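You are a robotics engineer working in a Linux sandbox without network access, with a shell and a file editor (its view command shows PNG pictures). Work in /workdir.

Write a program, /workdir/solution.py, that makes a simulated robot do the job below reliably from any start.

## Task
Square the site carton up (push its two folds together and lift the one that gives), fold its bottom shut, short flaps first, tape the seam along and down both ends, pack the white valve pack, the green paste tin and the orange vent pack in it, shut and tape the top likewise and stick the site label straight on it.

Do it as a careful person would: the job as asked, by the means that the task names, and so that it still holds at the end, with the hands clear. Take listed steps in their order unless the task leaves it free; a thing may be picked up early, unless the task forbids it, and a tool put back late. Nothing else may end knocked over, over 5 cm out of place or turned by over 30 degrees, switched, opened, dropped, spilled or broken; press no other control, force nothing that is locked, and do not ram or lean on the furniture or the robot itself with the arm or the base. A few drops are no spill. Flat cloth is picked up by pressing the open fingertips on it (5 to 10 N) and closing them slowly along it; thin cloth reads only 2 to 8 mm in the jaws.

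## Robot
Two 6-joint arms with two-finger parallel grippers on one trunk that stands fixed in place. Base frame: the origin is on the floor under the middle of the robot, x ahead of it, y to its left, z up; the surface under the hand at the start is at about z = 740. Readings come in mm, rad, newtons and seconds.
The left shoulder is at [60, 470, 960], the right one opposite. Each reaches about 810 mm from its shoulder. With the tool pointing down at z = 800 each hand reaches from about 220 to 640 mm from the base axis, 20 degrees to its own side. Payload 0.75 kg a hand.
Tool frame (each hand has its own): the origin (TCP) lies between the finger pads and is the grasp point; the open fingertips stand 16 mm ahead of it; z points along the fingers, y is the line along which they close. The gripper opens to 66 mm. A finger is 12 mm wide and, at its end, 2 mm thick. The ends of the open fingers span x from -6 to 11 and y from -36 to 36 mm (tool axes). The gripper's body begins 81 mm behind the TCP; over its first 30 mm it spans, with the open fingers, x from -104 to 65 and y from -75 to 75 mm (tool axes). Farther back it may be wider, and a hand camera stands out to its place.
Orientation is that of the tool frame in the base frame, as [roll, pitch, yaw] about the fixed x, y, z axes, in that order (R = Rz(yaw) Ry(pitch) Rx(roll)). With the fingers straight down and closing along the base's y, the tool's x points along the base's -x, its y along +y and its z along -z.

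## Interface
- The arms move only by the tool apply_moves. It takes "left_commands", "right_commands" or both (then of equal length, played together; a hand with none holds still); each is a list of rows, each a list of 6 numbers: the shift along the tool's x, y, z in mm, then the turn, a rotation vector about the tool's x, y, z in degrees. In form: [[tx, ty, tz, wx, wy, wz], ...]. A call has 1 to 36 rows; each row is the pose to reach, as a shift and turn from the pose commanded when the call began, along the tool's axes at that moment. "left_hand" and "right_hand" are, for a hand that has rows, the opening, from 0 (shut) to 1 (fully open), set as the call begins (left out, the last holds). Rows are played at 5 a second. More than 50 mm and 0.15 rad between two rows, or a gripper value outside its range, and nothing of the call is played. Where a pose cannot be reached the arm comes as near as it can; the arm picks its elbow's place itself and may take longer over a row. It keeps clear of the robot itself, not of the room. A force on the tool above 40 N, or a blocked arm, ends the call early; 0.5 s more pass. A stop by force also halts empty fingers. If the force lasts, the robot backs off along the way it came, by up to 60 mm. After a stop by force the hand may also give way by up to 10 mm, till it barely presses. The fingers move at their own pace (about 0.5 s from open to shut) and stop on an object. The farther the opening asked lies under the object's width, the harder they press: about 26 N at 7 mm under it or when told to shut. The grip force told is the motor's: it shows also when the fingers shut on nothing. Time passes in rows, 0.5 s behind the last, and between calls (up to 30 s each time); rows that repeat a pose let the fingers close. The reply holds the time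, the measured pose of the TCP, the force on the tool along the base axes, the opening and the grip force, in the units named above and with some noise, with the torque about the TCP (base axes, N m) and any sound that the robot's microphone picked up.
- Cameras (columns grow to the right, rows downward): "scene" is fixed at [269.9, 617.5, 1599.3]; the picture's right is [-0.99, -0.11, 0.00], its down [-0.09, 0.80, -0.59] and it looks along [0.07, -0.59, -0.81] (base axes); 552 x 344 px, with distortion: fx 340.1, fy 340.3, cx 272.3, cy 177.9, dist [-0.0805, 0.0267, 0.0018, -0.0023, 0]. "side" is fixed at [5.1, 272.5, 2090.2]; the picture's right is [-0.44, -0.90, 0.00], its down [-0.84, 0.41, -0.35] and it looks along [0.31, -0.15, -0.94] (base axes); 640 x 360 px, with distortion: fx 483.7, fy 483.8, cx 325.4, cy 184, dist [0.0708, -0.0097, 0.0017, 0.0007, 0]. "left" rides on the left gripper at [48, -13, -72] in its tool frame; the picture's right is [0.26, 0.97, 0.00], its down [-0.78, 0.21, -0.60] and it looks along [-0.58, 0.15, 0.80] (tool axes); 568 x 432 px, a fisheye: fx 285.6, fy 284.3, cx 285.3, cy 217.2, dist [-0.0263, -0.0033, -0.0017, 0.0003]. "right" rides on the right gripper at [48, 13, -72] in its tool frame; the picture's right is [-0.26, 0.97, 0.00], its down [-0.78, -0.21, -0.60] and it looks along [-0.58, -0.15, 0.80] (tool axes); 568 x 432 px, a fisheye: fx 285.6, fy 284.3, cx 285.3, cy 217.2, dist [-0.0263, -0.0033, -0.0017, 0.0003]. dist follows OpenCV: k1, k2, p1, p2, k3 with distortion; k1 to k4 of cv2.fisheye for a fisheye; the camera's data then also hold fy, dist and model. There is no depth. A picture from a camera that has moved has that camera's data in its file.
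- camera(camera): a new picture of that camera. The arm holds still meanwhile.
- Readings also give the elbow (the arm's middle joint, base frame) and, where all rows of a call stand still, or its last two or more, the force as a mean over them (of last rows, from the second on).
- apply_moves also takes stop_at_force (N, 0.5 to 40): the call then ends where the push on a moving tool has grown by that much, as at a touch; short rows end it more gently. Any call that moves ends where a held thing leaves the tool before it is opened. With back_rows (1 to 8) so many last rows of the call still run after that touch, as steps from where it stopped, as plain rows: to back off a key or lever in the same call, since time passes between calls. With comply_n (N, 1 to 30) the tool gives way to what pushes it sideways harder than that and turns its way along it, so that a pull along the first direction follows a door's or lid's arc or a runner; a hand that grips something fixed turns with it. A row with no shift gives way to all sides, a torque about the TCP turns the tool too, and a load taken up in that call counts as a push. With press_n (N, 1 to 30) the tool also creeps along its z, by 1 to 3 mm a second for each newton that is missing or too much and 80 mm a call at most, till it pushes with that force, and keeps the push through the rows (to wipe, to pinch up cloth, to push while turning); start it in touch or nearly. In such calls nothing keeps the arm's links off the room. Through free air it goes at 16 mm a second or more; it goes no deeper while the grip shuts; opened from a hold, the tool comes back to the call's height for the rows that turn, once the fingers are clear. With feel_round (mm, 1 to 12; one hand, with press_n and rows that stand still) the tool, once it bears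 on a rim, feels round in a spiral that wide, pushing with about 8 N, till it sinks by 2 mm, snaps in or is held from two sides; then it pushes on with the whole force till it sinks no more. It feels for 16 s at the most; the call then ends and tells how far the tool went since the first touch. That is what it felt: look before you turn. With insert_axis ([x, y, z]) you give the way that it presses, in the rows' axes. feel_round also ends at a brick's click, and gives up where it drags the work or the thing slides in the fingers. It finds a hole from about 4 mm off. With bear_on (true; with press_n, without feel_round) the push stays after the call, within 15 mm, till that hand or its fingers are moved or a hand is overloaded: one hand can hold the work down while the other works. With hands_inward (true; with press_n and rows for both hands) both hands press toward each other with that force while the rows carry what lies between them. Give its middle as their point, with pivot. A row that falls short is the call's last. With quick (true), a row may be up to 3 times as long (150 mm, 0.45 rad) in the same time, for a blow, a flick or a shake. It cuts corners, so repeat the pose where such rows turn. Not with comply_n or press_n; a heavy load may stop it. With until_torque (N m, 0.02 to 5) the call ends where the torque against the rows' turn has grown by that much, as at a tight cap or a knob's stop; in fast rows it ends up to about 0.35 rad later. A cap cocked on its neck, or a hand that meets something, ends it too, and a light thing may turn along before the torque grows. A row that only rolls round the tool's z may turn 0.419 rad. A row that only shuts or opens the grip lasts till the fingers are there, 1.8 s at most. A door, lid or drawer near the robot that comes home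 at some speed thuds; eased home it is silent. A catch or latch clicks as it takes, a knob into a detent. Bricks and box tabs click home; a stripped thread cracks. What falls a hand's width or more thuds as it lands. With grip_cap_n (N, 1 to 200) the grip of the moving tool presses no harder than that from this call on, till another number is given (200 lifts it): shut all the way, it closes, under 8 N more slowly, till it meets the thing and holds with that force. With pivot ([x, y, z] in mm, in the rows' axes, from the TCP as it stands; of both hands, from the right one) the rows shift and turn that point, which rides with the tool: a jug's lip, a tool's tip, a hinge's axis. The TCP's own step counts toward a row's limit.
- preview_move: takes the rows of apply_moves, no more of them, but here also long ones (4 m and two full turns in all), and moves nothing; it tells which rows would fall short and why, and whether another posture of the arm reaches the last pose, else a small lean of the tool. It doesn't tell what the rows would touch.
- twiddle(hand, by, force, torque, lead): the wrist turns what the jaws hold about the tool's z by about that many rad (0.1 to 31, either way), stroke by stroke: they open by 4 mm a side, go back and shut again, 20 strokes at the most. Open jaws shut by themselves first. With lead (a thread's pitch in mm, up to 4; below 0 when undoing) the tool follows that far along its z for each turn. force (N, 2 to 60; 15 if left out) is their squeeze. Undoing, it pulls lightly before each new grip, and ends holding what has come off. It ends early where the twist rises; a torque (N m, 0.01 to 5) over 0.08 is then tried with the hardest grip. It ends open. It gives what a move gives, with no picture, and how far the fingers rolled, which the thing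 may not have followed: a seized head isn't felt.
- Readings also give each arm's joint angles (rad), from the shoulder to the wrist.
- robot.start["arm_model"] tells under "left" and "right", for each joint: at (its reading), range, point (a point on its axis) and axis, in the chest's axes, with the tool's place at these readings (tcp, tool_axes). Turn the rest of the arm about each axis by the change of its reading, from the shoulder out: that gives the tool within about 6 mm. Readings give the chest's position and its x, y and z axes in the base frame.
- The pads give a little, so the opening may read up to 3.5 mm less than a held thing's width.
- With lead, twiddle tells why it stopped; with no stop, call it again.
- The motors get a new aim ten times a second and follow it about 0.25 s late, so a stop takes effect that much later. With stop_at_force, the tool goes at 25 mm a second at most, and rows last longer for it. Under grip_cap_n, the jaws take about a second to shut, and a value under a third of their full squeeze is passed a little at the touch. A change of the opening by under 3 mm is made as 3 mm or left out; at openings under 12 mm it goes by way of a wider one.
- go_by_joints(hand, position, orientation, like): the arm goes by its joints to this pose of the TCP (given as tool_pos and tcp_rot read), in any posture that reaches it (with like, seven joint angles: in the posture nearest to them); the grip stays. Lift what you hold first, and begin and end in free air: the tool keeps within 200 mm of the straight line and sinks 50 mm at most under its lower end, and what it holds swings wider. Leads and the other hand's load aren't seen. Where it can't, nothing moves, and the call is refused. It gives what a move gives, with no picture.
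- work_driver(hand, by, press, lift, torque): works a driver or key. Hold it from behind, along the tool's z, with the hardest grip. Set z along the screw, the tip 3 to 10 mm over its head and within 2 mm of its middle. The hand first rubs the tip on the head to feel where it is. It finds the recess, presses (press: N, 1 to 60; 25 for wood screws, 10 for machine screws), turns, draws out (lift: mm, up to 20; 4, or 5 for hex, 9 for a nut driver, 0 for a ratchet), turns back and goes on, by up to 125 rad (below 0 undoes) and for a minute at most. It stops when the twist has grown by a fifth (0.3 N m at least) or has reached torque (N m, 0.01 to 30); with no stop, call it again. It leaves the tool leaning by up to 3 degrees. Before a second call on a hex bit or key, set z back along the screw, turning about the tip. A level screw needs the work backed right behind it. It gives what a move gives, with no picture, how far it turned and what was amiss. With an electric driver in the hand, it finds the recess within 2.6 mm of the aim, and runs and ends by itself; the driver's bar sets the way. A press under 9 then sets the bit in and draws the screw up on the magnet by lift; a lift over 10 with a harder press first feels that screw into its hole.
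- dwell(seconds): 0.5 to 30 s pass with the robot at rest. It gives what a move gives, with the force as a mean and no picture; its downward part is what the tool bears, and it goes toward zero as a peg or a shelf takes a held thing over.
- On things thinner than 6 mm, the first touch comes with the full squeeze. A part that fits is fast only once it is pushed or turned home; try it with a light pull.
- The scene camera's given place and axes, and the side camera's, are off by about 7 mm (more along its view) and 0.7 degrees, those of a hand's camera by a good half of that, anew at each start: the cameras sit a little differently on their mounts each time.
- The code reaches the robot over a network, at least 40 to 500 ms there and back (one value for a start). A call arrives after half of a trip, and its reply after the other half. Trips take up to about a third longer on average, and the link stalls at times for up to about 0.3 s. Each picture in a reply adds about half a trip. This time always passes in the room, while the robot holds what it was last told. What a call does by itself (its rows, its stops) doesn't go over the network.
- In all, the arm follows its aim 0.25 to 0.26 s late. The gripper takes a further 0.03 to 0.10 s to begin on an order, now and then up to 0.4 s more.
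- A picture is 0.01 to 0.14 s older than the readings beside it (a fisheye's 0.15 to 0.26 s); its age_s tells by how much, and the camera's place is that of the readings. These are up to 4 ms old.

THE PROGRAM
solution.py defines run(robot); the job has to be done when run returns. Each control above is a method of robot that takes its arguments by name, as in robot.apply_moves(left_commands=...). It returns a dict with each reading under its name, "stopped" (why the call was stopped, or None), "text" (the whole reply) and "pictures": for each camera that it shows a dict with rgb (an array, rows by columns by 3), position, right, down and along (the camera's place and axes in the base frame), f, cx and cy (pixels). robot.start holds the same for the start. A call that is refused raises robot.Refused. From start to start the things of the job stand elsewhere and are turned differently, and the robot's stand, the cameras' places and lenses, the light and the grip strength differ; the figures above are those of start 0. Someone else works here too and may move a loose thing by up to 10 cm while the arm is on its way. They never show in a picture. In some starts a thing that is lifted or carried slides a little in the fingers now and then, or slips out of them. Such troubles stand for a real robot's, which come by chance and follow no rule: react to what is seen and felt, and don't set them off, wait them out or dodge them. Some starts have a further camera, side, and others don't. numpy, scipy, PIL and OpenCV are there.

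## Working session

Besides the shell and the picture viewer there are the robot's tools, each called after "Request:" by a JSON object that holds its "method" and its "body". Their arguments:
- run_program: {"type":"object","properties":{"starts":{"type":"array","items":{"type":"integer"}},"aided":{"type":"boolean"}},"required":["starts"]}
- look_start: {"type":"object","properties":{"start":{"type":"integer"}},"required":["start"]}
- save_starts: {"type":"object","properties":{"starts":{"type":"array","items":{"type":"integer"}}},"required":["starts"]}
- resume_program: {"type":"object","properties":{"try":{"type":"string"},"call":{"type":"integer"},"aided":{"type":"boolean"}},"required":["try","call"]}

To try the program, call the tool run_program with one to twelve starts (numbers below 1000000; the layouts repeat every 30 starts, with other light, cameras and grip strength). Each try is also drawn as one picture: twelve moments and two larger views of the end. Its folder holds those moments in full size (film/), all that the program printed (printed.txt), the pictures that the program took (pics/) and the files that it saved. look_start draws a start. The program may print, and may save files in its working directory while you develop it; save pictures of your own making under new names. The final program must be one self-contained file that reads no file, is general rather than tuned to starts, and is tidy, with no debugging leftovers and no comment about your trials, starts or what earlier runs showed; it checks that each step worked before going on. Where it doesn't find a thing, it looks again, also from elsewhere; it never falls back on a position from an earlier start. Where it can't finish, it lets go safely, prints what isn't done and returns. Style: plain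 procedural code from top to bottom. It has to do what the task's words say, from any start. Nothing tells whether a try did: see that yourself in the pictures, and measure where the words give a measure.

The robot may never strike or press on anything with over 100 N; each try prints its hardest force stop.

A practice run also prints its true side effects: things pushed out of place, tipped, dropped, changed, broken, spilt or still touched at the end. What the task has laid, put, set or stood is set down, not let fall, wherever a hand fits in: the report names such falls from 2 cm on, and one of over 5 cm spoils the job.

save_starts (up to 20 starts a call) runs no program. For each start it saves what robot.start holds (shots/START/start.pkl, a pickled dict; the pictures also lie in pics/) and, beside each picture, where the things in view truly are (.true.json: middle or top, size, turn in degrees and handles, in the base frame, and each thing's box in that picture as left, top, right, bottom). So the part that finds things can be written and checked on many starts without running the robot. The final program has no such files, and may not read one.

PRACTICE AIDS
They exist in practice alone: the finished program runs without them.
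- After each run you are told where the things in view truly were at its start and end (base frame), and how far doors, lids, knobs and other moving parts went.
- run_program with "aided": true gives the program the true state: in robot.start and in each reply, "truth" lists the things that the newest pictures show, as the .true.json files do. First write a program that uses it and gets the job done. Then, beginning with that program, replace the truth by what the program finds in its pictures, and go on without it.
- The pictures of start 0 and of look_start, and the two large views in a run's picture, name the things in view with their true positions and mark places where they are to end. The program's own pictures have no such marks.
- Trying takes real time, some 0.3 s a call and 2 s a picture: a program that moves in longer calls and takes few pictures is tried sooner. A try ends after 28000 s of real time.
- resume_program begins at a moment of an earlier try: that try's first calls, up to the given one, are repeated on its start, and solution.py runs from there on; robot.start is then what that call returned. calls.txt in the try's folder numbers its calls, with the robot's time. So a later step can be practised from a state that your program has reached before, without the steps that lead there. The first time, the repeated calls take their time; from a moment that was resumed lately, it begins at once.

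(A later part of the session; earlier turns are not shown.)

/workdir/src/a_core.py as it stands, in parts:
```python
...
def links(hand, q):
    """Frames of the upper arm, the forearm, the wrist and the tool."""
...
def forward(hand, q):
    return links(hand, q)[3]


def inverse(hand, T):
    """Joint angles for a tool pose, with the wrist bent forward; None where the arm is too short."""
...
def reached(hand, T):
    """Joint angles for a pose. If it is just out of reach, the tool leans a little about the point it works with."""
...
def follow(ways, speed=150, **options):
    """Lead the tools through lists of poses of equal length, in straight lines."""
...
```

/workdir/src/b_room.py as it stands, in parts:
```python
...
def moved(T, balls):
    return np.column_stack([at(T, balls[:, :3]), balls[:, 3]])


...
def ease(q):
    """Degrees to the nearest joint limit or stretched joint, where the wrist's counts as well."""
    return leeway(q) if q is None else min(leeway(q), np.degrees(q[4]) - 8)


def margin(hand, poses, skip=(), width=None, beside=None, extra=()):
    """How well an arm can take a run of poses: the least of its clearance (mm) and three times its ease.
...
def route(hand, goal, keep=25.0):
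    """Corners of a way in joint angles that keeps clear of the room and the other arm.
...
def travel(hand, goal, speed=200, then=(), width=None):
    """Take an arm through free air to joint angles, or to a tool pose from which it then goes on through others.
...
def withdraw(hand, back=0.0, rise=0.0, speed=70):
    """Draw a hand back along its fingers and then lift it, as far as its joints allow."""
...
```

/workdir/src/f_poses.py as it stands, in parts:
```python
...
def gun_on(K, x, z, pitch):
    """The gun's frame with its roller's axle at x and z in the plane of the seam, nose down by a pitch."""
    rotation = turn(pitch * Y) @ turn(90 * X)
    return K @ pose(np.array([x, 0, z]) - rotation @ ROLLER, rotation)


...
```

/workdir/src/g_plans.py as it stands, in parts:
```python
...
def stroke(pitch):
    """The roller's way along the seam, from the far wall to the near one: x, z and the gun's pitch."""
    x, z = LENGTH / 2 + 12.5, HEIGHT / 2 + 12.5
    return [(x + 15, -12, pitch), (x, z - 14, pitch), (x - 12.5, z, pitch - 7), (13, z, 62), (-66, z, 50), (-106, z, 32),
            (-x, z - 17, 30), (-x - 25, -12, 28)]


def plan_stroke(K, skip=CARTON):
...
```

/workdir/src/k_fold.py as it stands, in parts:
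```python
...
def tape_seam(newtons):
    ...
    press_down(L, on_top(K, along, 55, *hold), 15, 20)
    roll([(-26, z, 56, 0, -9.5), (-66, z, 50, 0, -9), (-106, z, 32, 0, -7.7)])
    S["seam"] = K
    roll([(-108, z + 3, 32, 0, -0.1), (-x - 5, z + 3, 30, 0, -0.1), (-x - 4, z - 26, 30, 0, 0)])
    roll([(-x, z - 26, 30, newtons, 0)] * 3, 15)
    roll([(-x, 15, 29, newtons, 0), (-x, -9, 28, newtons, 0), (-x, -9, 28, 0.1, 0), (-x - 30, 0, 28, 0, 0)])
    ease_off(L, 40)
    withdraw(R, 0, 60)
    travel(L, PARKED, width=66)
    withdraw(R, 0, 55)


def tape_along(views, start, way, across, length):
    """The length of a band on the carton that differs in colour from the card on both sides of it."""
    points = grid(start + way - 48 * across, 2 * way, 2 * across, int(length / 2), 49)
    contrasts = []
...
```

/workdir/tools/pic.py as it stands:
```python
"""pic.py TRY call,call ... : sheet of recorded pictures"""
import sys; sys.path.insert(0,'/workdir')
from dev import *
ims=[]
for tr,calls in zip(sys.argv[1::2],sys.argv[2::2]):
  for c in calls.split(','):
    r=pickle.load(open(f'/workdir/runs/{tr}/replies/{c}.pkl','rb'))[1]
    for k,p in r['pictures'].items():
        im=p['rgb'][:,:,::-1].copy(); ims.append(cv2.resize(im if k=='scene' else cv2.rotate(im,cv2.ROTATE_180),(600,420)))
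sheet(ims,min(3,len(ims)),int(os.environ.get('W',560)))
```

```bash
cd /workdir && cat > tools/gunback.py <<'EOF'
import sys; sys.path.insert(0,'/workdir')
from dev import *
np.set_printoptions(linewidth=200)
for f in sorted(glob.glob('/workdir/data/routes_*')):
    for n,wh,hand,goal,w,state in pickle.load(open(f,'rb')):
        if not wh.endswith('tape_shut/lay_gun') or hand!=R: continue
        S.update(state); K=S['carton']['K']; x,z=LENGTH/2+12.5,HEIGHT/2+12.5
        (pitch,)=plan_stroke(K)[1]
        here=at(inv(K)@forward(R,S['aim'][R])@inv(S['in hand'][2]),ROLLER)
        out=[]
        for rise in (40,50):
            steps=[(a,b+rise,c) for a,b,c in stroke(pitch)[5:1:-1]]+[(x+45,z+rise-15,pitch-4),(x+45,20,pitch)]
            way=[gun_on(K,*s)@S['in hand'][2] for s in steps]
            qs=[inverse(R,T) for T in way]
            out.append('ease %s clr %s'%(np.array([ease(q) for q in qs]).round().astype(int), np.array([margin(R,[T]) for T in way]).round().astype(int)))
        print(f[-6:-4],n,pitch,here.round(),' | '.join(out))
EOF
python3 tools/gunback.py
```

```text
61 370 92 [-149.   -2.  114.] ease [34 35 33 17  7 15] clr [40 40 40 40 21 45] | ease [34 34 32 15  4 15] clr [50 50 50 45 12 45]
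61 745 92 [-157.   -3.  113.] ease [26 32 36 29 25 29] clr [40 40 40 40 59 45] | ease [25 31 35 28 24 29] clr [50 50 50 50 65 45]
69 368 92 [-150.    2.  113.] ease [ 31  31  29   9 -90   6] clr [  40   40   40   27 -320   19] | ease [ 30  30  28   7 -90   6] clr [  50   50   50   20 -320   19]
69 785 92 [-151.    2.  112.] ease [36 39 35 26 19 23] clr [40 40 40 40 58 45] | ease [35 38 37 25 18 23] clr [50 50 50 50 54 45]
73 358 92 [-155.    0.  116.] ease [39 38 35 17  7 14] clr [40 40 40 40 20 43] | ease [38 37 34 16  4 14] clr [50 50 50 47 12 43]
73 758 92 [-152.   -0.  111.] ease [28 34 38 32 28 32] clr [40 40 40 40 59 45] | ease [28 34 37 31 27 32] clr [50 50 50 50 65 45]
78 334 92 [-152.   -1.  113.] ease [41 39 36 15  1 11] clr [40 40 40 40  3 33] | ease [ 40  38  34  14 -90  11] clr [  50   50   50   41 -320   33]
78 746 92 [-152.    1.  110.] ease [27 33 37 31 27 31] clr [40 40 40 40 59 45] | ease [26 32 36 30 26 31] clr [50 50 50 50 65 45]
62 361 92 [-153.   -1.  115.] ease [ 40  38  34  14 -90   9] clr [  40   40   40   40 -320   26] | ease [ 39  37  33  12 -90   9] clr [  50   50   50   35 -320   26]
62 724 92 [-150.  -10.  110.] ease [30 36 39 31 27 31] clr [40 40 40 40 59 45] | ease [30 35 38 30 26 31] clr [50 50 50 50 65 45]
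63 381 92 [-152.    0.  112.] ease [35 36 35 20 13 19] clr [40 40 40 40 38 45] | ease [35 35 34 19 11 19] clr [50 50 50 50 32 45]
63 758 76 [-146.   -3.  108.] ease [26 33 37 36 34 26] clr [40 40 40 40 59 45] | ease [26 32 36 35 33 26] clr [50 50 50 50 65 45]
65 335 92 [-153.    1.  114.] ease [34 36 35 22 16 22] clr [40 40 40 40 48 38] | ease [34 35 34 21 14 22] clr [50 50 50 50 43 38]
65 759 84 [-148.   -4.  113.] ease [27 33 37 34 32 32] clr [40 40 40 40 59 24] | ease [27 33 36 33 31 32] clr [50 50 50 50 65 24]
66 374 92 [-149.   -1.  113.] ease [30 32 31 16  7 16] clr [40 40 40 40 22 45] | ease [30 31 30 14  4 16] clr [50 50 50 43 13 45]
66 761 76 [-144.   -1.  113.] ease [34 37 37 32 29 32] clr [40 40 40 40 59 45] | ease [34 36 36 31 28 32] clr [50 50 50 50 65 45]
67 411 92 [-143.    1.  114.] ease [30 32 33 22 17 23] clr [40 40 40 40 50 45] | ease [29 31 32 21 15 23] clr [50 50 50 50 45 45]
67 499 92 [-146.   -3.  110.] ease [30 32 33 21 15 21] clr [40 40 40 40 44 45] | ease [29 31 32 19 13 21] clr [50 50 50 50 38 45]
68 378 92 [-156.   -2.  114.] ease [29 30 29 13  1 12] clr [40 40 40 39  4 36] | ease [ 28  29  28  11 -90  12] clr [  50   50   50   33 -320   36]
68 762 92 [-153.   -5.  111.] ease [33 35 35 20 12 16] clr [40 40 40 40 36 45] | ease [33 35 34 19 10 16] clr [50 50 50 50 31 45]
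72 328 92 [-144.    2.  113.] ease [ 34  33  31  12 -90   9] clr [  40   40   40   36 -320   28] | ease [ 33  32  30  10 -90   9] clr [  50   50   50   30 -320   28]
72 725 76 [-154.   -5.  107.] ease [27 33 36 34 33 28] clr [40 40 40 40 59 45] | ease [26 32 35 34 32 28] clr [50 50 50 50 65 45]
75 375 92 [-157.    1.  112.] ease [32 33 33 20 13 20] clr [40 40 40 40 39 45] | ease [31 32 32 18 11 20] clr [50 50 50 50 33 45]
75 778 92 [-150.   -3.  114.] ease [29 35 38 31 26 30] clr [40 40 40 40 59 45] | ease [29 34 37 30 26 30] clr [50 50 50 50 65 45]
76 380 92 [-155.   -3.  113.] ease [32 34 33 20 13 20] clr [40 40 40 40 39 44] | ease [32 33 32 18 11 20] clr [50 50 50 50 33 44]
76 768 76 [-146.    3.  109.] ease [26 33 37 34 32 23] clr [40 40 40 40 59 45] | ease [26 32 36 36 34 23] clr [50 50 50 50 65 45]
77 357 92 [-152.    3.  113.] ease [ 36  35  32  12 -90   8] clr [  40   40   40   36 -320   23] | ease [ 36  34  31  10 -90   8] clr [  50   50   50   29 -320   23]
77 900 92 [-149.   -4.  112.] ease [29 34 37 28 24 28] clr [40 40 40 40 59 45] | ease [28 33 36 27 23 28] clr [50 50 50 50 65 45]
79 349 92 [-155.    5.  108.] ease [33 33 32 17  8 16] clr [40 40 40 40 24 45] | ease [32 32 31 15  6 16] clr [50 50 50 46 17 45]
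79 759 76 [-141.   -6.  112.] ease [25 31 35 34 33 29] clr [40 40 40 40 59 45] | ease [24 30 34 33 32 29] clr [50 50 50 50 65 45]
79 849 92 [-154.   -4.  108.] ease [26 32 36 30 27 30] clr [40 40 40 40 59 45] | ease [26 32 35 29 26 30] clr [50 50 50 50 65 45]
82 424 92 [-155.   -2.  114.] ease [32 33 33 19 11 18] clr [40 40 40 40 33 44] | ease [31 32 31 17  9 18] clr [50 50 50 50 27 44]
82 894 92 [-152.   -3.  115.] ease [29 34 37 30 25 29] clr [40 40 40 40 59 45] | ease [28 33 36 29 24 29] clr [50 50 50 50 65 45]
```

```bash
cd /workdir && cat > tools/gunback.py <<'EOF'
import sys; sys.path.insert(0,'/workdir')
from dev import *
np.set_printoptions(linewidth=200)
ends=eval(sys.argv[1])
for f in sorted(glob.glob('/workdir/data/routes_*')):
    for n,wh,hand,goal,w,state in pickle.load(open(f,'rb')):
        if not wh.endswith('tape_shut/lay_gun') or hand!=R: continue
        S.update(state); K=S['carton']['K']; x,z=LENGTH/2+12.5,HEIGHT/2+12.5
        way=[gun_on(K,x+a,z+b,c)@S['in hand'][2] for a,b,c in ends]
        m=margin(R,way)
        S['aim'][R]=reached(R,way[-1]); w=route(R,goal)
        qs=np.vstack([np.linspace(a,b,2+4//(len(w)-1)-1)[1:] for a,b in zip(w,w[1:])]); qs=np.vstack([w[0],qs]); out=[]
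        for q in qs:
            G=links(R,q)[3]@inv(S['in hand'][2]); b=moved(G,GUN_BALLS); c=at(G,[15,-5,29])
            out.append('%.0f,%.0f^%.0f'%(c[0],c[1],(b[:,2]-b[:,3]).min()-BENCH))
        print(f[-6:-4],n,'m %.0f'%m,len(w)-1,' '.join(out))
EOF
python3 tools/gunback.py "[(0,45,66),(70,45,70)]"
```

```text
61 370 m 47 2 582,-252^224 588,-311^169 596,-385^177 601,-475^124 548,-624^52
61 745 m 48 2 560,-286^151 560,-376^80 573,-524^65 570,-564^66 549,-623^44
69 368 m 38 1 597,-241^224 612,-330^139 616,-421^116 615,-540^83 568,-695^37
69 785 m 48 1 598,-278^150 594,-366^84 591,-446^80 594,-551^67 567,-696^53
73 358 m 47 1 590,-249^224 602,-328^150 609,-409^128 617,-521^98 585,-671^61
73 758 m 48 1 567,-285^150 567,-355^85 576,-422^84 596,-522^74 586,-670^66
78 334 m 48 2 583,-238^224 581,-298^166 572,-355^156 539,-480^101 460,-621^52
78 746 m 48 2 556,-281^150 512,-411^51 480,-529^44 475,-568^54 461,-620^53
62 361 m 47 1 596,-240^224 598,-324^146 591,-406^125 584,-512^94 535,-646^52
62 724 m 48 1 565,-300^150 551,-367^80 546,-426^77 553,-514^67 535,-645^55
63 381 m 48 2 564,-240^224 572,-260^174 586,-298^171 579,-355^127 540,-496^60
63 758 m 48 2 557,-292^150 539,-298^132 529,-301^149 544,-326^120 548,-493^54
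65 335 m 47 2 564,-265^224 610,-282^292 684,-558^300 656,-561^186 591,-545^64
65 759 m 48 2 556,-284^150 602,-300^226 674,-563^282 647,-561^178 590,-546^58
66 374 m 48 2 585,-258^224 570,-373^121 545,-520^79 529,-569^75 497,-626^52
66 761 m 48 2 597,-282^150 589,-342^102 582,-401^100 553,-483^76 503,-625^47
67 411 m 48 1 549,-246^224 541,-328^130 526,-402^108 515,-496^84 469,-621^55
67 499 m 48 1 552,-245^224 544,-326^130 529,-400^108 518,-496^83 469,-621^50
68 378 m 46 2 612,-262^224 621,-275^184 638,-305^198 656,-394^144 612,-573^55
68 762 m 48 2 627,-265^150 628,-289^121 639,-325^143 646,-407^111 612,-573^53
72 328 m 45 2 591,-255^224 613,-309^154 647,-465^100 640,-527^84 610,-599^37
72 725 m 48 2 564,-282^150 573,-300^114 596,-330^130 628,-412^103 621,-597^51
75 375 m 47 2 558,-246^224 557,-283^166 558,-327^159 541,-406^111 488,-546^50
75 778 m 48 2 562,-285^150 555,-335^95 550,-387^84 519,-432^69 487,-546^52
76 380 m 47 2 568,-262^224 568,-397^123 537,-562^77 522,-598^75 488,-648^54
76 768 m 48 2 556,-288^150 511,-427^51 475,-552^46 496,-587^62 497,-648^61
77 357 m 43 2 601,-235^225 596,-321^146 584,-413^122 565,-502^102 491,-623^54
77 900 m 48 2 579,-281^150 570,-333^103 566,-387^104 545,-473^81 492,-623^53
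79 349 m 48 2 578,-245^224 587,-260^183 606,-293^196 626,-387^143 581,-573^53
79 759 m 48 2 559,-286^150 567,-302^106 591,-337^115 608,-401^95 593,-572^48
79 849 m 48 2 559,-286^149 559,-298^113 575,-324^131 598,-400^103 582,-573^51
82 424 m 47 2 579,-260^224 563,-239^216 556,-225^252 611,-261^216 587,-473^55
82 894 m 48 2 569,-282^150 559,-249^162 594,-271^232 621,-341^164 587,-473^54
```

```bash
cd /workdir && python3 - <<'EOF'
import re
p='src/k_fold.py'; s=open(p).read()
old="""    travel(L, PARKED, width=66)
    withdraw(R, 0, 55)
"""
new="""    travel(L, PARKED, width=66)
    withdraw(R, 0, 55)
    back = [gun_on(K, along, z + 45, pitch) @ S["in hand"][2]
            for along, pitch in ((-106, 32), (-66, 50), (13, 62), (x, 66), (x + 70, 70))]
    if margin(R, back) > 10:  # from the far end, the gun can be carried to its rest low over the bench
        follow({R: back}, 120)
"""
assert s.count(old)==1
open(p,'w').write(s.replace(old,new))
EOF
awk '$1>=560 && $1<=660' runs/096_start65/log.txt | cut -c1-230; sed -n 584,640p runs/096_start65/trace.txt | cut -c1-130
```

```text
 565   [ ["right hand out of reach, approached as far as the arm can: row 1 (row 1: the arm can't take that pose from this posture; short by 0.0 mm and 0.052 rad"] place_carton/carry_carton ]
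 573 place_carton share 0.73 K [ 412. -158.  792.] -45 err [2.1 2.5 1. ] [0.  0.  0.8] upper [-1. -1.  0. -2.] true [ 0. -0. -0.  0.] shear -0/2
 592 fold_short share 0.73 K [ 413. -158.  792.] -46 err [1.6 2.2 0.8] [-0.   0.2  1.6] upper [-1.  0.  1. -1.] true [ 0. -0. 70.  0.] shear -0/2
 596 Mishap: the carton's flap was missed
 596    AT pinch:175 < fold_short:24 < shut_end:122 < attempt:86
 610 shut_end share 0.74 K [ 413. -158.  791.] -45 err [2.1 2.5 0.9] [-0.   0.2  0.9] upper [-1. -1.  3.  1.] true [ 0. -0. 70.  0.] shear -0/2
 615 Mishap: the carton's flap was missed
 615    AT pinch:175 < fold_short:24 < shut_end:122 < attempt:86
 629 shut_end share 0.68 K [ 413. -158.  791.] -45 err [2.3 2.3 1. ] [-0.   0.2  1. ] upper [-2. -1. 72. -1.] true [ 0. -0. 70.  0.] shear -0/2
 647 fold_short share 0.65 K [ 410. -155.  791.] -45 err [2.1 2.1 1.6] [-0.  0.  1.] upper [68. -1. 71. -1.] true [68. -0. 69.  0.] shear -0/2
584 apply_ fold_short:34  R8 [ 396. -108.  869.] F[ 1. -0. -6.] w34.0 
585 apply_ withdraw:185  R10 [ 396. -107.  968.] F[ 1.  0. -5.] w34.0 
586 apply_ travel:169  L16 [ 317.   26. 1038.] F[-5.  8. -2.] w66.1 
587 dwell first_sight:18  
588 camera first_sight:18 left 
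589 apply_ travel:169  R8 [ 291. -281. 1068.] F[4. 4. 2.] w34.0 
590 apply_ travel:171  R3 [ 291. -281. 1067.] F[-2. -2. -3.] w66.1 
591 dwell first_sight:18  
592 camera first_sight:18 right 
593 apply_ travel:169  L16 [ 349.  532. 1104.] F[6. 1. 3.] w66.1 
594 apply_ travel:169  R9 [349. -71. 953.] F[-5. -7. -2.] w40.0 
595 apply_ fold_short:22  R7 [358. -62. 904.] F[0. 2. 3.] w40.0 
596 apply_ pinch:174  R4 [357. -62. 903.] F[0. 1. 4.] w0.0 
597 camera attempt:91 scene 
598 dwell let_go:42  
599 apply_ let_go:54  L3 [ 349.  532. 1104.] F[7. 0. 3.] w66.1 
600 apply_ let_go:54  R3 [357. -62. 903.] F[ 0. -0.  3.] w23.9 
601 apply_ withdraw:185  R16 [ 347.  -72. 1030.] F[ 1.  1. -4.] w23.9 
602 apply_ travel:169  L1 [ 350.  531. 1101.] F[-6. -1. -6.] w66.1 
603 apply_ travel:169  R15 [ 347. -534. 1095.] F[ 6. -0.  3.] w23.9 
604 apply_ travel:171  R3 [ 346. -534. 1095.] F[ 6. -2.  2.] w65.5 
605 apply_ travel:169  L18 [ 338.  -13. 1077.] F[-7. 11. -6.] w66.1 
606 dwell first_sight:18  
607 camera first_sight:18 left 
608 apply_ travel:169  R9 [ 291. -280. 1066.] F[5. 3. 3.] w65.5 
609 dwell first_sight:18  
610 camera first_sight:18 right 
611 apply_ travel:169  L18 [ 349.  532. 1105.] F[7. 1. 3.] w66.1 
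612 apply_ travel:169  R9 [352. -75. 952.] F[-4. -7. -1.] w39.6 
613 apply_ fold_short:22  R7 [355. -64. 904.] F[0. 1. 4.] w39.6 
614 apply_ fold_short:23  R1 [356. -65. 903.] F[-0. -2.  1.] w39.6 
615 apply_ pinch:174  R4 [356. -65. 903.] F[-1. -1.  2.] w0.0 
616 camera attempt:91 scene 
617 dwell let_go:42  
618 apply_ let_go:54  L3 [ 348.  532. 1106.] F[6. 2. 3.] w66.1 
619 apply_ let_go:54  R3 [356. -65. 903.] F[-1. -1.  1.] w23.9 
620 apply_ withdraw:185  R16 [ 348.  -76. 1030.] F[-0.  1. -4.] w23.9 
621 apply_ travel:169  L1 [ 352.  531. 1102.] F[-1. -1.  1.] w66.1 
622 apply_ travel:169  R15 [ 344. -534. 1094.] F[ 6. -1.  2.] w23.9 
623 apply_ travel:171  R3 [ 344. -534. 1094.] F[ 3. -1.  2.] w65.9 
624 apply_ travel:169  L18 [ 340.  -12. 1075.] F[-7. 12. -6.] w66.1 
625 dwell first_sight:18  
626 camera first_sight:18 left 
627 apply_ travel:169  R9 [ 291. -281. 1066.] F[5. 5. 4.] w65.9 
628 dwell first_sight:18  
629 camera first_sight:18 right 
630 apply_ travel:169  R9 [ 505. -229.  954.] F[-8. -4. -2.] w39.8 
631 apply_ fold_short:22  R7 [ 510. -219.  904.] F[1. 1. 4.] w39.8 
632 apply_ pinch:174  R4 [ 511. -221.  904.] F[1. 1. 4.] w2.5 
633 apply_ fold_short:25  R24 [ 475. -184.  877.] F[-4. -8.  3.] w2.5 
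634 apply_ fold_short:27  R7 [ 473. -181.  872.] F[ 6.  4. -1.] w12.2 
635 apply_ fold_short:27  R8 [ 466. -176.  863.] F[5. 2. 1.] w20.7 
636 apply_ fold_short:27  R10 [ 464. -171.  860.] F[ 2. -1. -1.] w28.8 
637 apply_ fold_short:27  R10 [ 459. -168.  854.] F[-5. -6.  4.] w34.0 
638 apply_ fold_short:33  R6 [ 465. -175.  822.] F[-1.  0.  4.] w33.7 
639 apply_ fold_short:34  R8 [ 465. -177.  868.] F[ 2.  0. -4.] w33.7 
640 apply_ withdraw:185  R10 [ 466. -178.  968.] F[ 1.  1. -4.] w33.7 
```

```bash
cd /workdir && cat src/h_look.py; python3 tools/pic.py 096_start65 588 592
```

```text
# ---------------------------------------------------------------- looking again

def aimed(hand, target, way, roll):
    """The tool pose whose camera sees a point past the fingers, at the end of a way from it."""
    rotation = axes(way, x=-Z) @ turn(roll * Z) @ turn(17 * Y)
    return pose(target - way - rotation @ S["mount"][hand][:3, 3], rotation)


def first_sight(hand, poses):
    """A list with one picture, from the first of some poses that has room; an empty one if none has."""
    beside = arm_balls(other(hand), S["aim"][other(hand)])
    rating, (T,) = choose(lambda T: margin(hand, [T], (), 66, beside), ((T,) for T in poses), 35)
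    if rating < 10:
        return []
    travel(hand, T, width=66)
    return [look(hand)]


def peer(hand, target, away=380.0, bearing=0.0):
    """Look at a point from some way off; the bearing counts from the arm's own."""
    heading = bearing + np.degrees(np.arctan2(*(target - SHOULDER[hand][:3, 3])[1::-1]))
    options = product((0, 60, 130), (0, 20, -20, 40, -40), (55, 45, 65, 35), (0, 50, -50))
    return first_sight(hand, (aimed(hand, target, (away + farther) * turn((heading + aside) * Z) @ turn(slope * Y) @ X, roll)
                              for farther, aside, slope, roll in options))


def see(name, hands=(L, R)):
    """Find a thing anew, near where it last was: first from close by, then from farther off and from other sides."""
    for away, bearing in ((300, 0), (420, 35), (480, -35)):
        target = at(S["at"][name], 30 * Z)
        views = [view for hand in hands for view in peer(hand, target, away + 100 * (name == "flat carton"), bearing)]
        if views and find(name, views, S["at"][name], 150 if away < 450 else 300):
            return S["at"][name]
    raise Trouble(f"the {name} was not found again")


def search(name):
    """Look for a thing that has fallen: round the place where it fell, and then all along the bench."""
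    fell = S["at"][name]
    for target in [fell[:3, 3]] + [np.array([S["edge"] + 190, y, BENCH]) for y in
                                   sorted(range(-650, 500, 280), key=lambda y: abs(y - fell[1, 3]))]:
        hands = [hand for hand in SIDE if abs(target[1] - SHOULDER[hand][1, 3]) < 750]
        views = [view for hand in hands for bearing in (-25, 25) for view in peer(hand, target, 450, bearing)]
        if views and find(name, views, pose(target), 260):
            views += [view for hand in hands for view in peer(hand, at(S["at"][name], 30 * Z), 320)]
            if find(name, views, S["at"][name], 80):
                return S["at"][name]
    raise Trouble(f"the {name} has fallen and was not found again")


def still_there(name, hand):
    """Whether a last look from close by shows a thing where it was seen; small differences are taken over."""
    T = S["at"][name]
    numbers, share, _ = fit(lambda p: shape(name, placed(*p)), [*T[:2, 3], yaw_of(T)],
                            [5, 5, 0.01 if is_round(name) else 3], [look(hand)], [name], 8, 8)
    if share < 0.35 or np.hypot(*(numbers[:2] - T[:2, 3])) > 12:
        return False
    note(name, placed(*numbers))
    return True


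def note_carton(box):
    S["carton"], S["room"]["carton"] = box, as_blocks(carton_parts(box))
    return box


def fit_carton(box, views, play_mm=15.0, flaps=(10, 10, 10, 10)):
    """Fit the carton to some pictures, where it may have moved by some mm and its upper flaps by some degrees."""
    K = shifted(box["K"], (BENCH - min(T[2, 3] - np.abs(T[2, :3]) @ half for T, _, half, _ in carton_parts(box))) * Z)
    flaps = np.where(box["upper"] == 90, 0, flaps)

    def varied(p):
        shear = box["shear"] + p[4]
        sink = 75 * (cosd(shear) - cosd(box["shear"])) * (K[2, 2] < 0.5)
        return carton(shifted(turned(K, K[:3, 3], p[3] * Z), p[:3] + sink * Z),
                      box["upper"] + p[5:9] * (flaps > 0), box["lower"] + p[9:], shear)

    loose = np.where(box["lower"] < 60, 6.0, 0.01)
    spread = [play_mm, play_mm, 1.0, play_mm / 2, 8.0 if loose.min() > 1 else 0.01, *np.maximum(flaps, 1e-6), *loose]
    numbers, share, _ = fit(lambda p: carton_parts(varied(p)), np.zeros(13), spread, views, CARTON, play_mm)
    return varied(numbers), share


def swing_flaps(box, views):
    """The carton with each upper flap at the angle, out of all, at which the pictures show its rims best."""
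    def evidence(side, angle):
        parts = carton_parts(dict(box, upper=np.where(np.arange(4) == side, angle, box["upper"])))
        rims = [rim_profiles(parts, view, things, 3, 10, 3 * side + 1) for view in views]
        return sum((rim["score"].max(1) - np.where(rim["free"], 0.3, 0.15)).sum() for rim in rims if rim)

    box, things = dict(box, upper=box["upper"].copy()), room(("bench", "stand", *CARTON))
    for side in (BACK, FRONT, FAR, NEAR):
        score, angle = max((evidence(side, angle), angle) for angle in range(-30, 88, 3))
        if score > evidence(side, box["upper"][side]) + 2:
            box["upper"][side] = angle
    return box


def sweep_for_carton(box, views):
    """Fits of the carton that start from the likeliest places around where it last was."""
    K, lies = box["K"], box["K"][2, 2] < 0.5
    size = (LENGTH, 2 * STILTS) if lies else (LENGTH, WIDTH)
    top = WIDTH * np.array([-sind(box["shear"]), 0, cosd(box["shear"])]) if lies else (K[2, 3] - BENCH + 50) * Z
    slices = [((*size, 1), "card", share * top - top[0] / 2 * X, 4) for share in (0, 0.5, 1)]
    places = spot(slices, views, K[:3, 3], np.full(2, 170), list(yaw_of(K) + np.arange(-48, 49, 8)))
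    return [fit_carton(dict(box, K=pose([x, y, K[2, 3]], turn((yaw - yaw_of(K)) * Z) @ K[:3, :3])), views, 30)
            for _, (x, y, yaw) in places]


def best_fit(fits):
    return max(fits, key=lambda found: found[1])


def see_carton(box, moving=(L, R), play_mm=15.0, flaps=(10, 10, 10, 10), others=()):
    """Look at the carton, which should be about as given, or else like one of some others.

    The hands that are not moving look from where they are."""
    note_carton(box)
    for bearing in (0, 30, -30):
        views = [view for hand in SIDE for view in (peer(hand, box["K"][:3, 3], 400, bearing * SIDE[hand])
                                                    if hand in moving else [look(hand)])]
        seen, share = best_fit(fit_carton(guess, views, play_mm, flaps) for guess in (box, *others))
        for guess in (box, *others):
            if share < 0.78:
                tries = [(seen, share), fit_carton(guess, views, 35, flaps)]
                if len(moving) == 2:
                    tries += sweep_for_carton(guess, views)
                seen, share = fit_carton(best_fit(tries)[0], views, 10, flaps)
        if seen["K"][2, 2] > 0.5 and max(seen["upper"][[BACK, FRONT]]) < 40:
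            seen, share = best_fit([(seen, share - 0.01), fit_carton(swing_flaps(seen, views), views, 10, flaps)])
        if share > 0.62:
            return note_carton(seen)
    raise Trouble("the carton does not look as it should")
```

View /workdir/view/a.png

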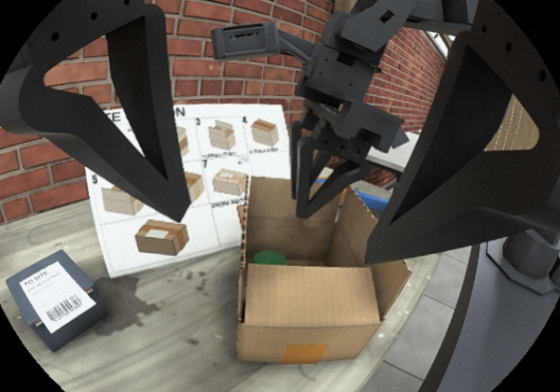

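```bash
cd /workdir && sed -n 60,160p dev.py; ls tools; ls runs/096_start65/fit59* runs/096_start65/fit6*
```

```text
    return {'flat carton':G@pose(75*X),'feeder':G@spun(90*Z),'leaflet':G@spun(90*Z)@pose(-96*X)}.get(name,G)
def frame_fit():
    """rigid map from the truth's frame to mine, from the things found in the survey"""
    P=[(truthpose(S['robot'].truth,n)[:3,3],S['at'][n][:3,3]) for n in THINGS if n!='leaflet' and NM[n] in S['robot'].truth]
    a,b=np.array(P).transpose(1,0,2)
    S['frame']=placed(*least_squares(lambda p:(at(placed(*p,0),a)-b)[:,:2].ravel(),np.zeros(3),loss='soft_l1').x,0)
def mine(p): return at(S.get('frame',np.eye(4)),p)
def peek(cams=('scene',)):
    for c in cams: S['robot'].camera(camera=c)
def carton_error(box,age=4):
    """truth minus model: shift, turn, true upper flaps, true shear"""
    T=S['robot'].truth; H={(s,e):hinge(box,s,e)[:3,3] for s in range(4) for e in(1,-1)}; a=[]; b=[]; up=np.full(4,np.nan); low=up.copy()
    for n,t in T.items():
        if n.endswith('flap') and t['call']>=S['robot'].n-age:
            p=mine(t['pivot']); k=min(H,key=lambda k:np.linalg.norm(H[k]-p)); a.append(H[k]); b.append(p); (up if k[1]>0 else low)[k[0]]=t['now']
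    if len(a)<3: return None
    a,b=np.array(a),np.array(b); Rm=Rotation.align_vectors(b-b.mean(0),a-a.mean(0))[0].as_matrix()
    d=b.mean(0)+Rm@(box['K'][:3,3]-a.mean(0))-box['K'][:3,3]
    w=[T[k] for k in('site carton left wall','site carton right wall') if k in T]
    return d,angles(Rm),up,low,max(w,key=lambda t:t['call'])['now']-90
def true_K(box):
    e=carton_error(box); return pose(box['K'][:3,3]+e[0],turn(e[1])@box['K'][:3,:3])
def carton_report(box,label=''):
    e=carton_error(box); K=box['K']
    if e: log(label,'K',K[:3,3].round(),round(yaw_of(K)),'err',e[0],e[1],'upper',box['upper'].round(),'true',e[2].round(),'shear %.0f/%.0f'%(box['shear'],e[4]))
    else: log(label,'K',K[:3,3].round(),round(yaw_of(K)),'upper',box['upper'].round(),'shear %.0f'%box['shear'])
def gun_true():
    t=tru('blue tape gun'); R0=(tool(R)@inv(S['in hand'][2]))[:3,:3]; c=np.array(t['centre']); h=np.array(t['handles'][0])-c
    def res(w):
        M=turn(w)@R0
        return np.r_[(M@[-93,-18,0]-h)/0.5,(np.degrees(np.arccos(np.clip(M[2,2],-1,1)))-t['tilt'])/0.4,wrap(yaw_of(M)-t['yaw'])*np.hypot(*M[:2,0])/0.4,w/50]
    return S['frame']@pose(c,turn(least_squares(res,np.zeros(3)).x)@R0)@pose(-29*Z)
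def wrap_fn(name,after):
    f=globals()[name]
    def wrapped(*a,**k):
        r=f(*a,**k)
        try: after(r,*a,**k)
        except Exception as e: log('   (report failed',name,repr(e)[:80],')')
        return r
    globals()[name]=wrapped
def spy(*names):
    """after each live move made directly by these functions, take a picture and log the truth"""
    def after(r,paths,*a,**k):
        fr=[x for x in traceback.extract_stack() if '/workdir/src' in x.filename and x.name not in SKIP]
        if fr[-1].name not in names: return
        if not live() and pickle.load(open(f"/workdir/runs/{REPLAY[0]}/replies/{S['robot'].n+1}.pkl",'rb'))[0]!='camera': return
        peek(); T=S['robot'].truth; t=T['site carton']; e=carton_error(S['carton'],0) if 'carton' in S and fr[-1].name!='open_fold' else None
        s=f"   {fr[-1].name}:{fr[-1].lineno}"+''.join(f" {h[0].upper()} lag{gap(forward(h,S['aim'][h]),tool(h))[:3]} F{force(h).round()} w{opening(h)}" for h in paths)
        w=max((T[k] for k in('site carton left wall','site carton right wall')),key=lambda t:t['call'])['now']
        if e and fr[-1].name!='fold_over': s+=f" K{e[0].round()}{e[1].round()} up{e[2].round()} sh{e[4]:.0f}"
        else: s+=f" C{t['centre']} y{t['yaw']} t{t['tilt']} wall {w}"
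        if S.get('in hand',(0,0))[1]=='tape gun' and 'carton' in S and T['blue tape gun']['call']==S['robot'].n:
            K=true_K(S['carton']) if e else S['carton']['K']; G=inv(K)@gun_true(); s+=f" roller{at(G,ROLLER)} pitch {np.degrees(np.arctan2(-G[2,0],G[2,1])):.0f} axle{np.degrees(np.arcsin(G[[0,2],2])).round()} {' '.join(x[7:] for x in S['reply']['text'].split(chr(10)) if x.startswith('heard'))} seam{(inv(S['carton']['K'])@S.get('seam',K))[[0,2],3]}"
        log(s)
    wrap_fn('play',after)
def watch():
    def a_fit(r,box,views,*a,**k):
        S['share']=r[1]; os.path.exists(f"fit{S['robot'].n}.pkl") or pickle.dump((box,[{k:v for k,v in w.items() if k not in('tones','clear')} for w in views],a,k,{k:v for k,v in S.items() if k!='robot'},S['robot'].truth,S['robot'].n),open(f"fit{S['robot'].n}.pkl",'wb'))
    wrap_fn('fit_carton',a_fit)
    wrap_fn('see_carton',lambda r,*a,**k:carton_report(r,f"{where().split('/')[-1]} share {S['share']:.2f}"))
    def a_see(r,name,*a,**k):
        T=S['at'][name]; G=truthpose(S['robot'].truth,name) if S['robot'].fresh else None
        log(where().split('/')[-1],name,r is not False,T[:2,3].round(),round(yaw_of(T)),*(('err',(mine(G[:3,3])-T[:3,3])[:2],float(wrap(yaw_of(S['frame']@G)-yaw_of(T),180))) if G is not None else ()))
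    wrap_fn('see',a_see); wrap_fn('still_there',a_see)
    def a_gun(r,*a):
        G=tool(R)@inv(S['in hand'][2]); log('held gun',r,'off grip',gap(GUN_GRIP,S['in hand'][2]),*(('roller err',at(gun_true(),ROLLER)-at(G,ROLLER)) if S['robot'].fresh else ()))
    wrap_fn('see_held_gun',a_gun)
    def a_best(r,*a,**k):
        if where().endswith('fold_over'): log('fork check',round(r[0]['shear']),'%.2f'%r[1],*(('true',carton_error(r[0])[4]) if carton_error(r[0]) else ()))
    wrap_fn('fit_carton',a_best)
    wrap_fn('plan_stop',lambda r,*a,**k:k and log('stop',r))
    f=globals()['let_go']
    def noted_let_go():
        e=sys.exc_info()[1]; log('   AT',' < '.join(f'{f.name}:{f.lineno}' for f in traceback.extract_tb(e.__traceback__)[::-1] if f.name not in SKIP)); peek(); f()
    globals()['let_go']=noted_let_go
def go(robot,first=0,last=99,tag='s',source=None,before=None,replay=('',0),retry=False):
    """run the steps first..last with a checkpoint after each"""
    REPLAY[:]=replay; n=startno(); LOG[0]=open('log.txt','w'); globals()['print']=log
    if first==0: begin(Counted(robot))
    elif source=='cal':
        surveyed(n); t=S['robot']; S['robot']=Counted(robot,t.n); S['robot'].truth=t.truth; frame_fit()
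    else: restore(robot,source or f'{tag}{n}_{first}')
    watch()
    if before: before()
    for k in range(first,min(last+1,len(STEPS))):
        log('==',k,STEPS[k][0],'t=%.0f'%S['reply']['clock'])
        try: attempt(STEPS[k][1]) if retry else STEPS[k][1]()
        except Exception as e:
            log('FAILED',repr(e),' < '.join(f'{f.name}:{f.lineno}' for f in traceback.extract_tb(e.__traceback__)[::-1] if f.name!='wrapped')); peek(); return
        if k==0 and S['robot'].truth: frame_fit()
        checkpoint(f'{tag}{n}_{k+1}')
    log('END t=%.0f'%S['reply']['clock'])
def replay_view(tr,n):
    rep=lambda k:pickle.load(open(f'/workdir/runs/{tr}/replies/{k}.pkl','rb'))[1]
    r=S['robot']; S['robot']=type('R',(),dict(dwell=lambda s,**k:rep(n-1),camera=lambda s,**k:rep(n)))()
    v=look(list(rep(n)['pictures'])[0]); S['robot']=r
    for t in rep(n).get('truth') or []: r.truth[t['name']]=dict(t,call=n)
    return v
def why(hand,poses,skip=(),width=None):
    out=[]
    for T in poses:
__pycache__
ba.py
brief.sh
build.py
calx.py
design.py
dims.py
droptest.py
dry.py
dryall.sh
ed.py
ends.py
fake.py
findall.py
fitm.py
flaps.py
fric.py
gunback.py
gunpaths.py
hit.py
layouts.py
mis.sh
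mont.py
pic.py
plan_view.py
recal.py
resurvey.py
rl.sh
rolls.py
routerep.py
routes.py
settlefit.py
sq.sh
stub.sh
summ.py
tape_stub.py
tapestat.py
tr.py
runs/096_start65/fit592.pkl
runs/096_start65/fit610.pkl
runs/096_start65/fit629.pkl
runs/096_start65/fit647.pkl
runs/096_start65/fit666.pkl
runs/096_start65/fit685.pkl
runs/096_start65/fit696.pkl
```

```bash
cd /workdir && cat src/d_sight.py; cat src/c_carton.py
```

```text
# ---------------------------------------------------------------- fitting shapes to pictures

# Ranges of warmth, redness and lightness, each against the bench's own colour.
COLOURS = {"card": ([0.12, -0.25, -1.7], [1.2, 0.13, 0.6]), "tape": ([0.42, -0.4, -1.5], [1.5, -0.02, 0.8]),
           "orange": ([0.4, -0.12, -1.5], [1.6, 0.4, 0.6]), "green": ([-0.45, -1.5, -1.5], [0.2, -0.25, 0.8]),
           "blue": ([-1.5, -0.3, -1.5], [-0.3, 0.3, 0.6]), "white": ([-0.3, -0.1, 0.2], [-0.03, 0.15, 2.0]),
           "pale": ([-1.2, -0.15, -0.55], [-0.06, 0.2, 2.0]), "slate": ([-0.35, -0.1, -1.8], [-0.07, 0.15, -0.15]),
           "dark": ([-0.4, -0.25, -4.0], [0.3, 0.25, -0.7])}


def tones(view):
    if "tones" not in view:
        logs = np.log((view["rgb"].astype(np.float32) + 4) / (S["white"][view["name"]] + 4))
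        view["tones"] = (logs @ np.array([[0.64, 0.77, 0], [0.13, -1.41, 1], [-0.77, 0.64, 0]])).astype(np.float32)
    return view["tones"]


def likeness(shades, colour):
    low, high = COLOURS[colour]
    return np.clip(np.minimum(shades - low, high - shades) / [0.08, 0.08, 0.2] + 0.5, 0, 1).prod(-1)


def balance(views):
    """Take each camera's colour of the bench as its neutral."""
    points = grid([360, -600, BENCH], 12 * X, 12 * Y, 25, 78)
    for name in {view["name"] for view in views}:
        seen = np.vstack([shades[inside] for view in views if view["name"] == name
                          for shades, inside in [sampled(view, points)]]).astype(np.float32)
        seen = seen[(seen.min(1) > 60) & (seen.max(1) < 1.45 * seen.min(1))]
        S["white"][name] = np.median(seen, 0)


def uncovered(view):
    """The pixels that show neither of the arms."""
    if "clear" not in view:
        clear = np.ones(view["rgb"].shape[:2], np.uint8)
        balls = view["arms"]
        near = at(inv(view["place"]), balls[:, :3])
        far = np.linalg.norm(near, axis=1)
        shown = (near[:, 2] > 0.3 * far) & (far > 1.3 * balls[:, 3] + 12)
        sizes = view["f"] * (balls[:, 3] + 3.5) / (far if view["model"] == "fisheye" else near[:, 2] + 1e-6) + 2
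        for (u, v), size in zip(project(view, balls[shown, :3]), sizes[shown]):
            cv2.circle(clear, (int(u), int(v)), int(size), 0, -1)
        if view["name"] in SIDE:
            clear = cv2.morphologyEx(clear, cv2.MORPH_OPEN, np.ones((25, 25)))
        view["clear"] = clear
    return view["clear"]


def part(T, size, colour, centre=(0, 0, 0), corners=4):
    """A box, or with more corners a cylinder about z: its frame, its outline, its half size and its colour."""
    a = (np.arange(corners) + 0.5) * 360 / corners
    ring = np.column_stack([cosd(a), sind(a)]) * (np.sqrt(2) if corners == 4 else 1.01)
    return T @ pose(centre), ring * np.array(size[:2]) / 2, np.array(size, float) / 2, colour


def as_blocks(parts):
    return [(inv(T), half) for T, _, half, _ in parts]


def first_hits(eye, points, blocks):
    """For each block and point: at what share of the way from the eye to the point its ray meets the block."""
    back, half = np.array([b[0] for b in blocks]), np.array([b[1] for b in blocks])[:, None]
    start = (back[:, :3, :3] @ eye + back[:, :3, 3])[:, None]
    way = (points - eye) @ back[:, :3, :3].transpose(0, 2, 1) + 1e-9
    a, b = (-half - start) / way, (half - start) / way
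    enter, leave = np.minimum(a, b).max(2), np.maximum(a, b).min(2)
    return np.where((enter < leave) & (enter > 0), enter, np.inf)


def rim_points(parts, eye, spacing, only):
    """Points along the parts' rims as the eye sees them: part numbers, places and directions in each part."""
    out = []
    for k in range(len(parts)) if only is None else [only]:
        T, ring, half, _ = parts[k]
        e = at(inv(T), eye)
        along = np.roll(ring, -1, 0) - ring
        facing = along[:, 1] * (e[0] - ring[:, 0]) > along[:, 0] * (e[1] - ring[:, 1])
        rims = [(np.r_[ring[i], z], np.r_[along[i], 0]) for z in (-half[2], half[2])
                for i in np.flatnonzero(facing != ((e[2] - z) * z > 0))]
        rims += [(np.r_[ring[i], -half[2]], 2 * half[2] * Z) for i in np.flatnonzero(facing != np.roll(facing, 1))]
        for start, way in rims:
            count = round(np.linalg.norm(way) / spacing + 0.2)
            out += [(k, *(start + way * (i + 0.5) / count), *way) for i in range(count)]
    out = np.array(out).reshape(-1, 7)
    return out[:, 0].astype(int), out[:, 1:4], out[:, 4:]


def carried(parts, index, local):
    frames = np.array([p[0] for p in parts])[index]
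    return np.einsum("nij,nj->ni", frames[:, :3, :3], local) + frames[:, :3, 3]


def rim_profiles(parts, view, others, reach, spacing, only=None):
    """How much like a rim the picture looks at each step across the visible rims of some parts, or of only one."""
    eye = view["place"][:3, 3]
    index, local, along = rim_points(parts, eye, spacing, only)
    points = carried(parts, index, local)
    outward = np.cross(carried(parts, index, local + along) - points, points - eye)
    outward /= np.linalg.norm(outward, axis=1)[:, None] + 1e-9
    outward *= np.sign((outward * (points - carried(parts, index, 0 * local))).sum(1))[:, None]
    hits = first_hits(eye, points + 3 * outward, as_blocks(parts) + others)
    hits[index, np.arange(len(index))] = np.inf
    pixels = project(view, points)
    keep = (hits.min(0) > 1.004) & in_picture(view, pixels, reach + 3) & (points[:, 2] > BENCH - 3)
    if not keep.any():
        return None
    index, local, pixels, hits = index[keep], local[keep], pixels[keep], hits[:len(parts), keep]
    run = project(view, carried(parts, index, local + 0.01 * along[keep])) - pixels
    run /= np.linalg.norm(run, axis=1)[:, None] + 1e-9
    normal = run[:, ::-1] * [1, -1]
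    normal *= np.sign((normal * (project(view, (points + outward)[keep]) - pixels)).sum(1))[:, None]
    line = pixels[:, None] + np.arange(-reach - 2.5, reach + 3)[None, :, None] * normal[:, None]
    shades = sum(cv2.remap(tones(view), *(line + side * run[:, None]).astype(np.float32).transpose(2, 0, 1),
                           cv2.INTER_LINEAR) for side in (-1.5, -0.5, 0.5, 1.5)) / 4
    clear = cv2.remap(uncovered(view), *line.astype(np.float32).transpose(2, 0, 1), cv2.INTER_NEAREST)
    colours = np.array([p[3] for p in parts])
    like = np.zeros(clear.shape)
    for colour in set(colours[index]):
        like[colours[index] == colour] = likeness(shades[colours[index] == colour], colour)
    change = shades[:, 3:-2] - shades[:, 2:-3] + 0.5 * (shades[:, 4:-1] - shades[:, 1:-4])
    step = np.linalg.norm(change * [2, 2, 1], axis=2)
    inner, outer = (like[:, :-5] + like[:, 1:-4]) / 2, (like[:, 4:-1] + like[:, 5:]) / 2
    free = ~(np.isfinite(hits) & (colours[:, None] == colours[index])).any(0)
    gate = np.where(free[:, None], 0.15 + 0.15 * inner + 0.7 * np.maximum(inner - outer, 0), 0.5 * inner)
    seen = (clear[:, :-5] & clear[:, 5:]) > 0
    shown = seen[:, reach]
    return dict(index=index[shown], local=local[shown], pixels=pixels[shown], normal=normal[shown], free=free[shown],
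                step=step[shown], score=(gate * step / (step + 0.15) * seen)[shown])


def fit(shape, guess, spread, views, skip=(), doubt=15.0, spacing=12.0):
    """Adjust the numbers of a shape till its rims lie on those in the pictures.

    Returns the numbers, the share of the outline that was found, and how far each number may be off."""
    guess, spread = np.array(guess, float), np.array(spread, float)
    numbers, others, found, sure = guess.copy(), room(("bench", "stand", *skip)), 0.0, np.diag(spread ** -2.0)
    for span in [d for d in (doubt, doubt, doubt / 2, doubt / 4) if d > 4] + [3.0, 3.0]:
        parts, rows = shape(numbers), []
        nudged = [shape(numbers + d) for d in np.eye(len(numbers)) * 0.05]
        for view in views:
            scale = view["f"] / np.linalg.norm(parts[0][0][:3, 3] - view["place"][:3, 3])
            reach = int(np.clip(span * scale, 3, 30))
            rim = rim_profiles(parts, view, others, reach, spacing)
            if not rim or not len(rim["index"]):
                continue
            n, step = np.arange(len(rim["index"])), rim["step"]
            peak = (step >= np.roll(step, 1, 1)) & (step >= np.roll(step, -1, 1))
            peak[:, [0, -1]] = False
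            score = rim["score"] * peak * np.exp(-0.5 * np.linspace(-1, 1, 2 * reach + 1) ** 2)
            best = np.clip(score.argmax(1), 1, 2 * reach - 1)
            a, b, c = (step[n, best + i] for i in (-1, 0, 1))
            miss = best - reach + np.clip(0.5 * (a - c) / (a - 2 * b + c - 1e-9), -0.5, 0.5)
            slope = [((project(view, carried(p, rim["index"], rim["local"])) - rim["pixels"]) * rim["normal"]).sum(1) * 20
                     for p in nudged]
            noise = np.hypot(0.6, 0.8 * scale)
            rows.append(np.column_stack([miss / noise, score[n, best], rim["free"], np.full(len(n), reach / noise / 3),
                                         np.array(slope).T / noise]))
        if not rows:
            return numbers, 0.0, spread
        rows = np.vstack(rows)
        miss, strength, free, wide, slope = *rows[:, :4].T, rows[:, 4:]
        change = np.zeros(len(numbers))
        for tighten in (3, 2, 1, 1, 1):
            weight = 0.3 * strength / (1 + ((miss - slope @ change) / (tighten * wide)) ** 2) ** 2
            sure = slope.T @ (slope * weight[:, None]) + np.diag(spread ** -2.0)
            change = np.linalg.solve(sure, slope.T @ (miss * weight) + (guess - numbers) / spread ** 2)
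        numbers = numbers + change
        found = (free * (strength > 0.25) * (np.abs(miss - slope @ change) < 2)).sum() / (free.sum() + 3)
    return numbers, found, np.sqrt(np.diag(np.linalg.inv(sure)))


# ---------------------------------------------------------------- the carton's shape

LENGTH, WIDTH, HEIGHT, BOARD, FLAP = 227.0, 157.0, 105.5, 3.5, 76.0
STILTS = 51.0 + FLAP  # height of the carton's middle when it stands on straight flaps
FAR, BACK, NEAR, FRONT = range(4)  # its sides, along +x, +y, -x and -y; FAR and NEAR are the short ones
SIDES = ("far", "back", "near", "front")
OPEN, SHUT = (0, 0, 0, 0), (90, 90, 90, 90)


def carton(K, upper=OPEN, lower=OPEN, shear=0.0):
    """K is its middle, with x along its length and z toward the upper flaps; flaps count degrees inward."""
    return dict(K=K, upper=np.array(upper, float), lower=np.array(lower, float), shear=shear)


def lying(B, angle, upper=OPEN, lower=OPEN):
    """The carton on its front wall, whose middle is at B, with the short walls raised by an angle."""
    return carton(B @ pose([75 * cosd(angle), 0, BOARD + 75 * sind(angle)], turn(90 * X)), upper, lower, angle - 90)


def lying_on(box):
    """The middle of the wall that a lying carton rests on."""
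    return box["K"] @ inv(lying(np.eye(4), box["shear"] + 90)["K"])


def hinge(box, side, end=1):
    """Frame of a flap's crease: x along it, y inward, z along the straight flap."""
    across = rot_z(np.radians(box["shear"])) @ Y
    if side in (FAR, NEAR):
        out, middle, rise = (1 - side) * np.cross(across, Z), (1 - side) * 110 * X, 47.0
    else:
        out, middle, rise = (2 - side) * Y, (2 - side) * 75 * across, 51.0
    return box["K"] @ pose(middle + out * BOARD / 2 + end * rise * Z,
                           np.column_stack([np.cross(-out, end * Z), -out, end * Z]))


def flap(box, side, angle, end=1):
    """Frame of a flap that is folded inward by an angle."""
    return hinge(box, side, end) @ pose(np.zeros(3), rot_x(-np.radians(angle)))


def carton_parts(box, without=()):
    parts = []
    for side in range(4):
        span, rise = (150, 47) if side in (FAR, NEAR) else (220, 51)
        parts.append(part(hinge(box, side), [span + 2, BOARD, 2 * rise + 2], "card", [0, 0, -rise]))
        parts += [part(flap(box, side, box[name][side], end), [span - 4, BOARD, FLAP], "card", [0, 0, FLAP / 2])
                  for end, name in ((1, "upper"), (-1, "lower")) if end < 0 or side not in without]
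    return parts


def outline(parts, spacing=30.0):
    """Balls along the edges of some flat parts."""
    balls = []
    for T, _, half, _ in parts:
        steps = [np.linspace(-h, h, int(2 * h / spacing) + 2) if h > 5 else [0.0] for h in half]
        points = lattice(*steps, 2.0)
        balls.append(moved(T, points[(np.abs(points[:, :3]) > half - 1e-6).any(1)]))
    return np.vstack(balls)
```

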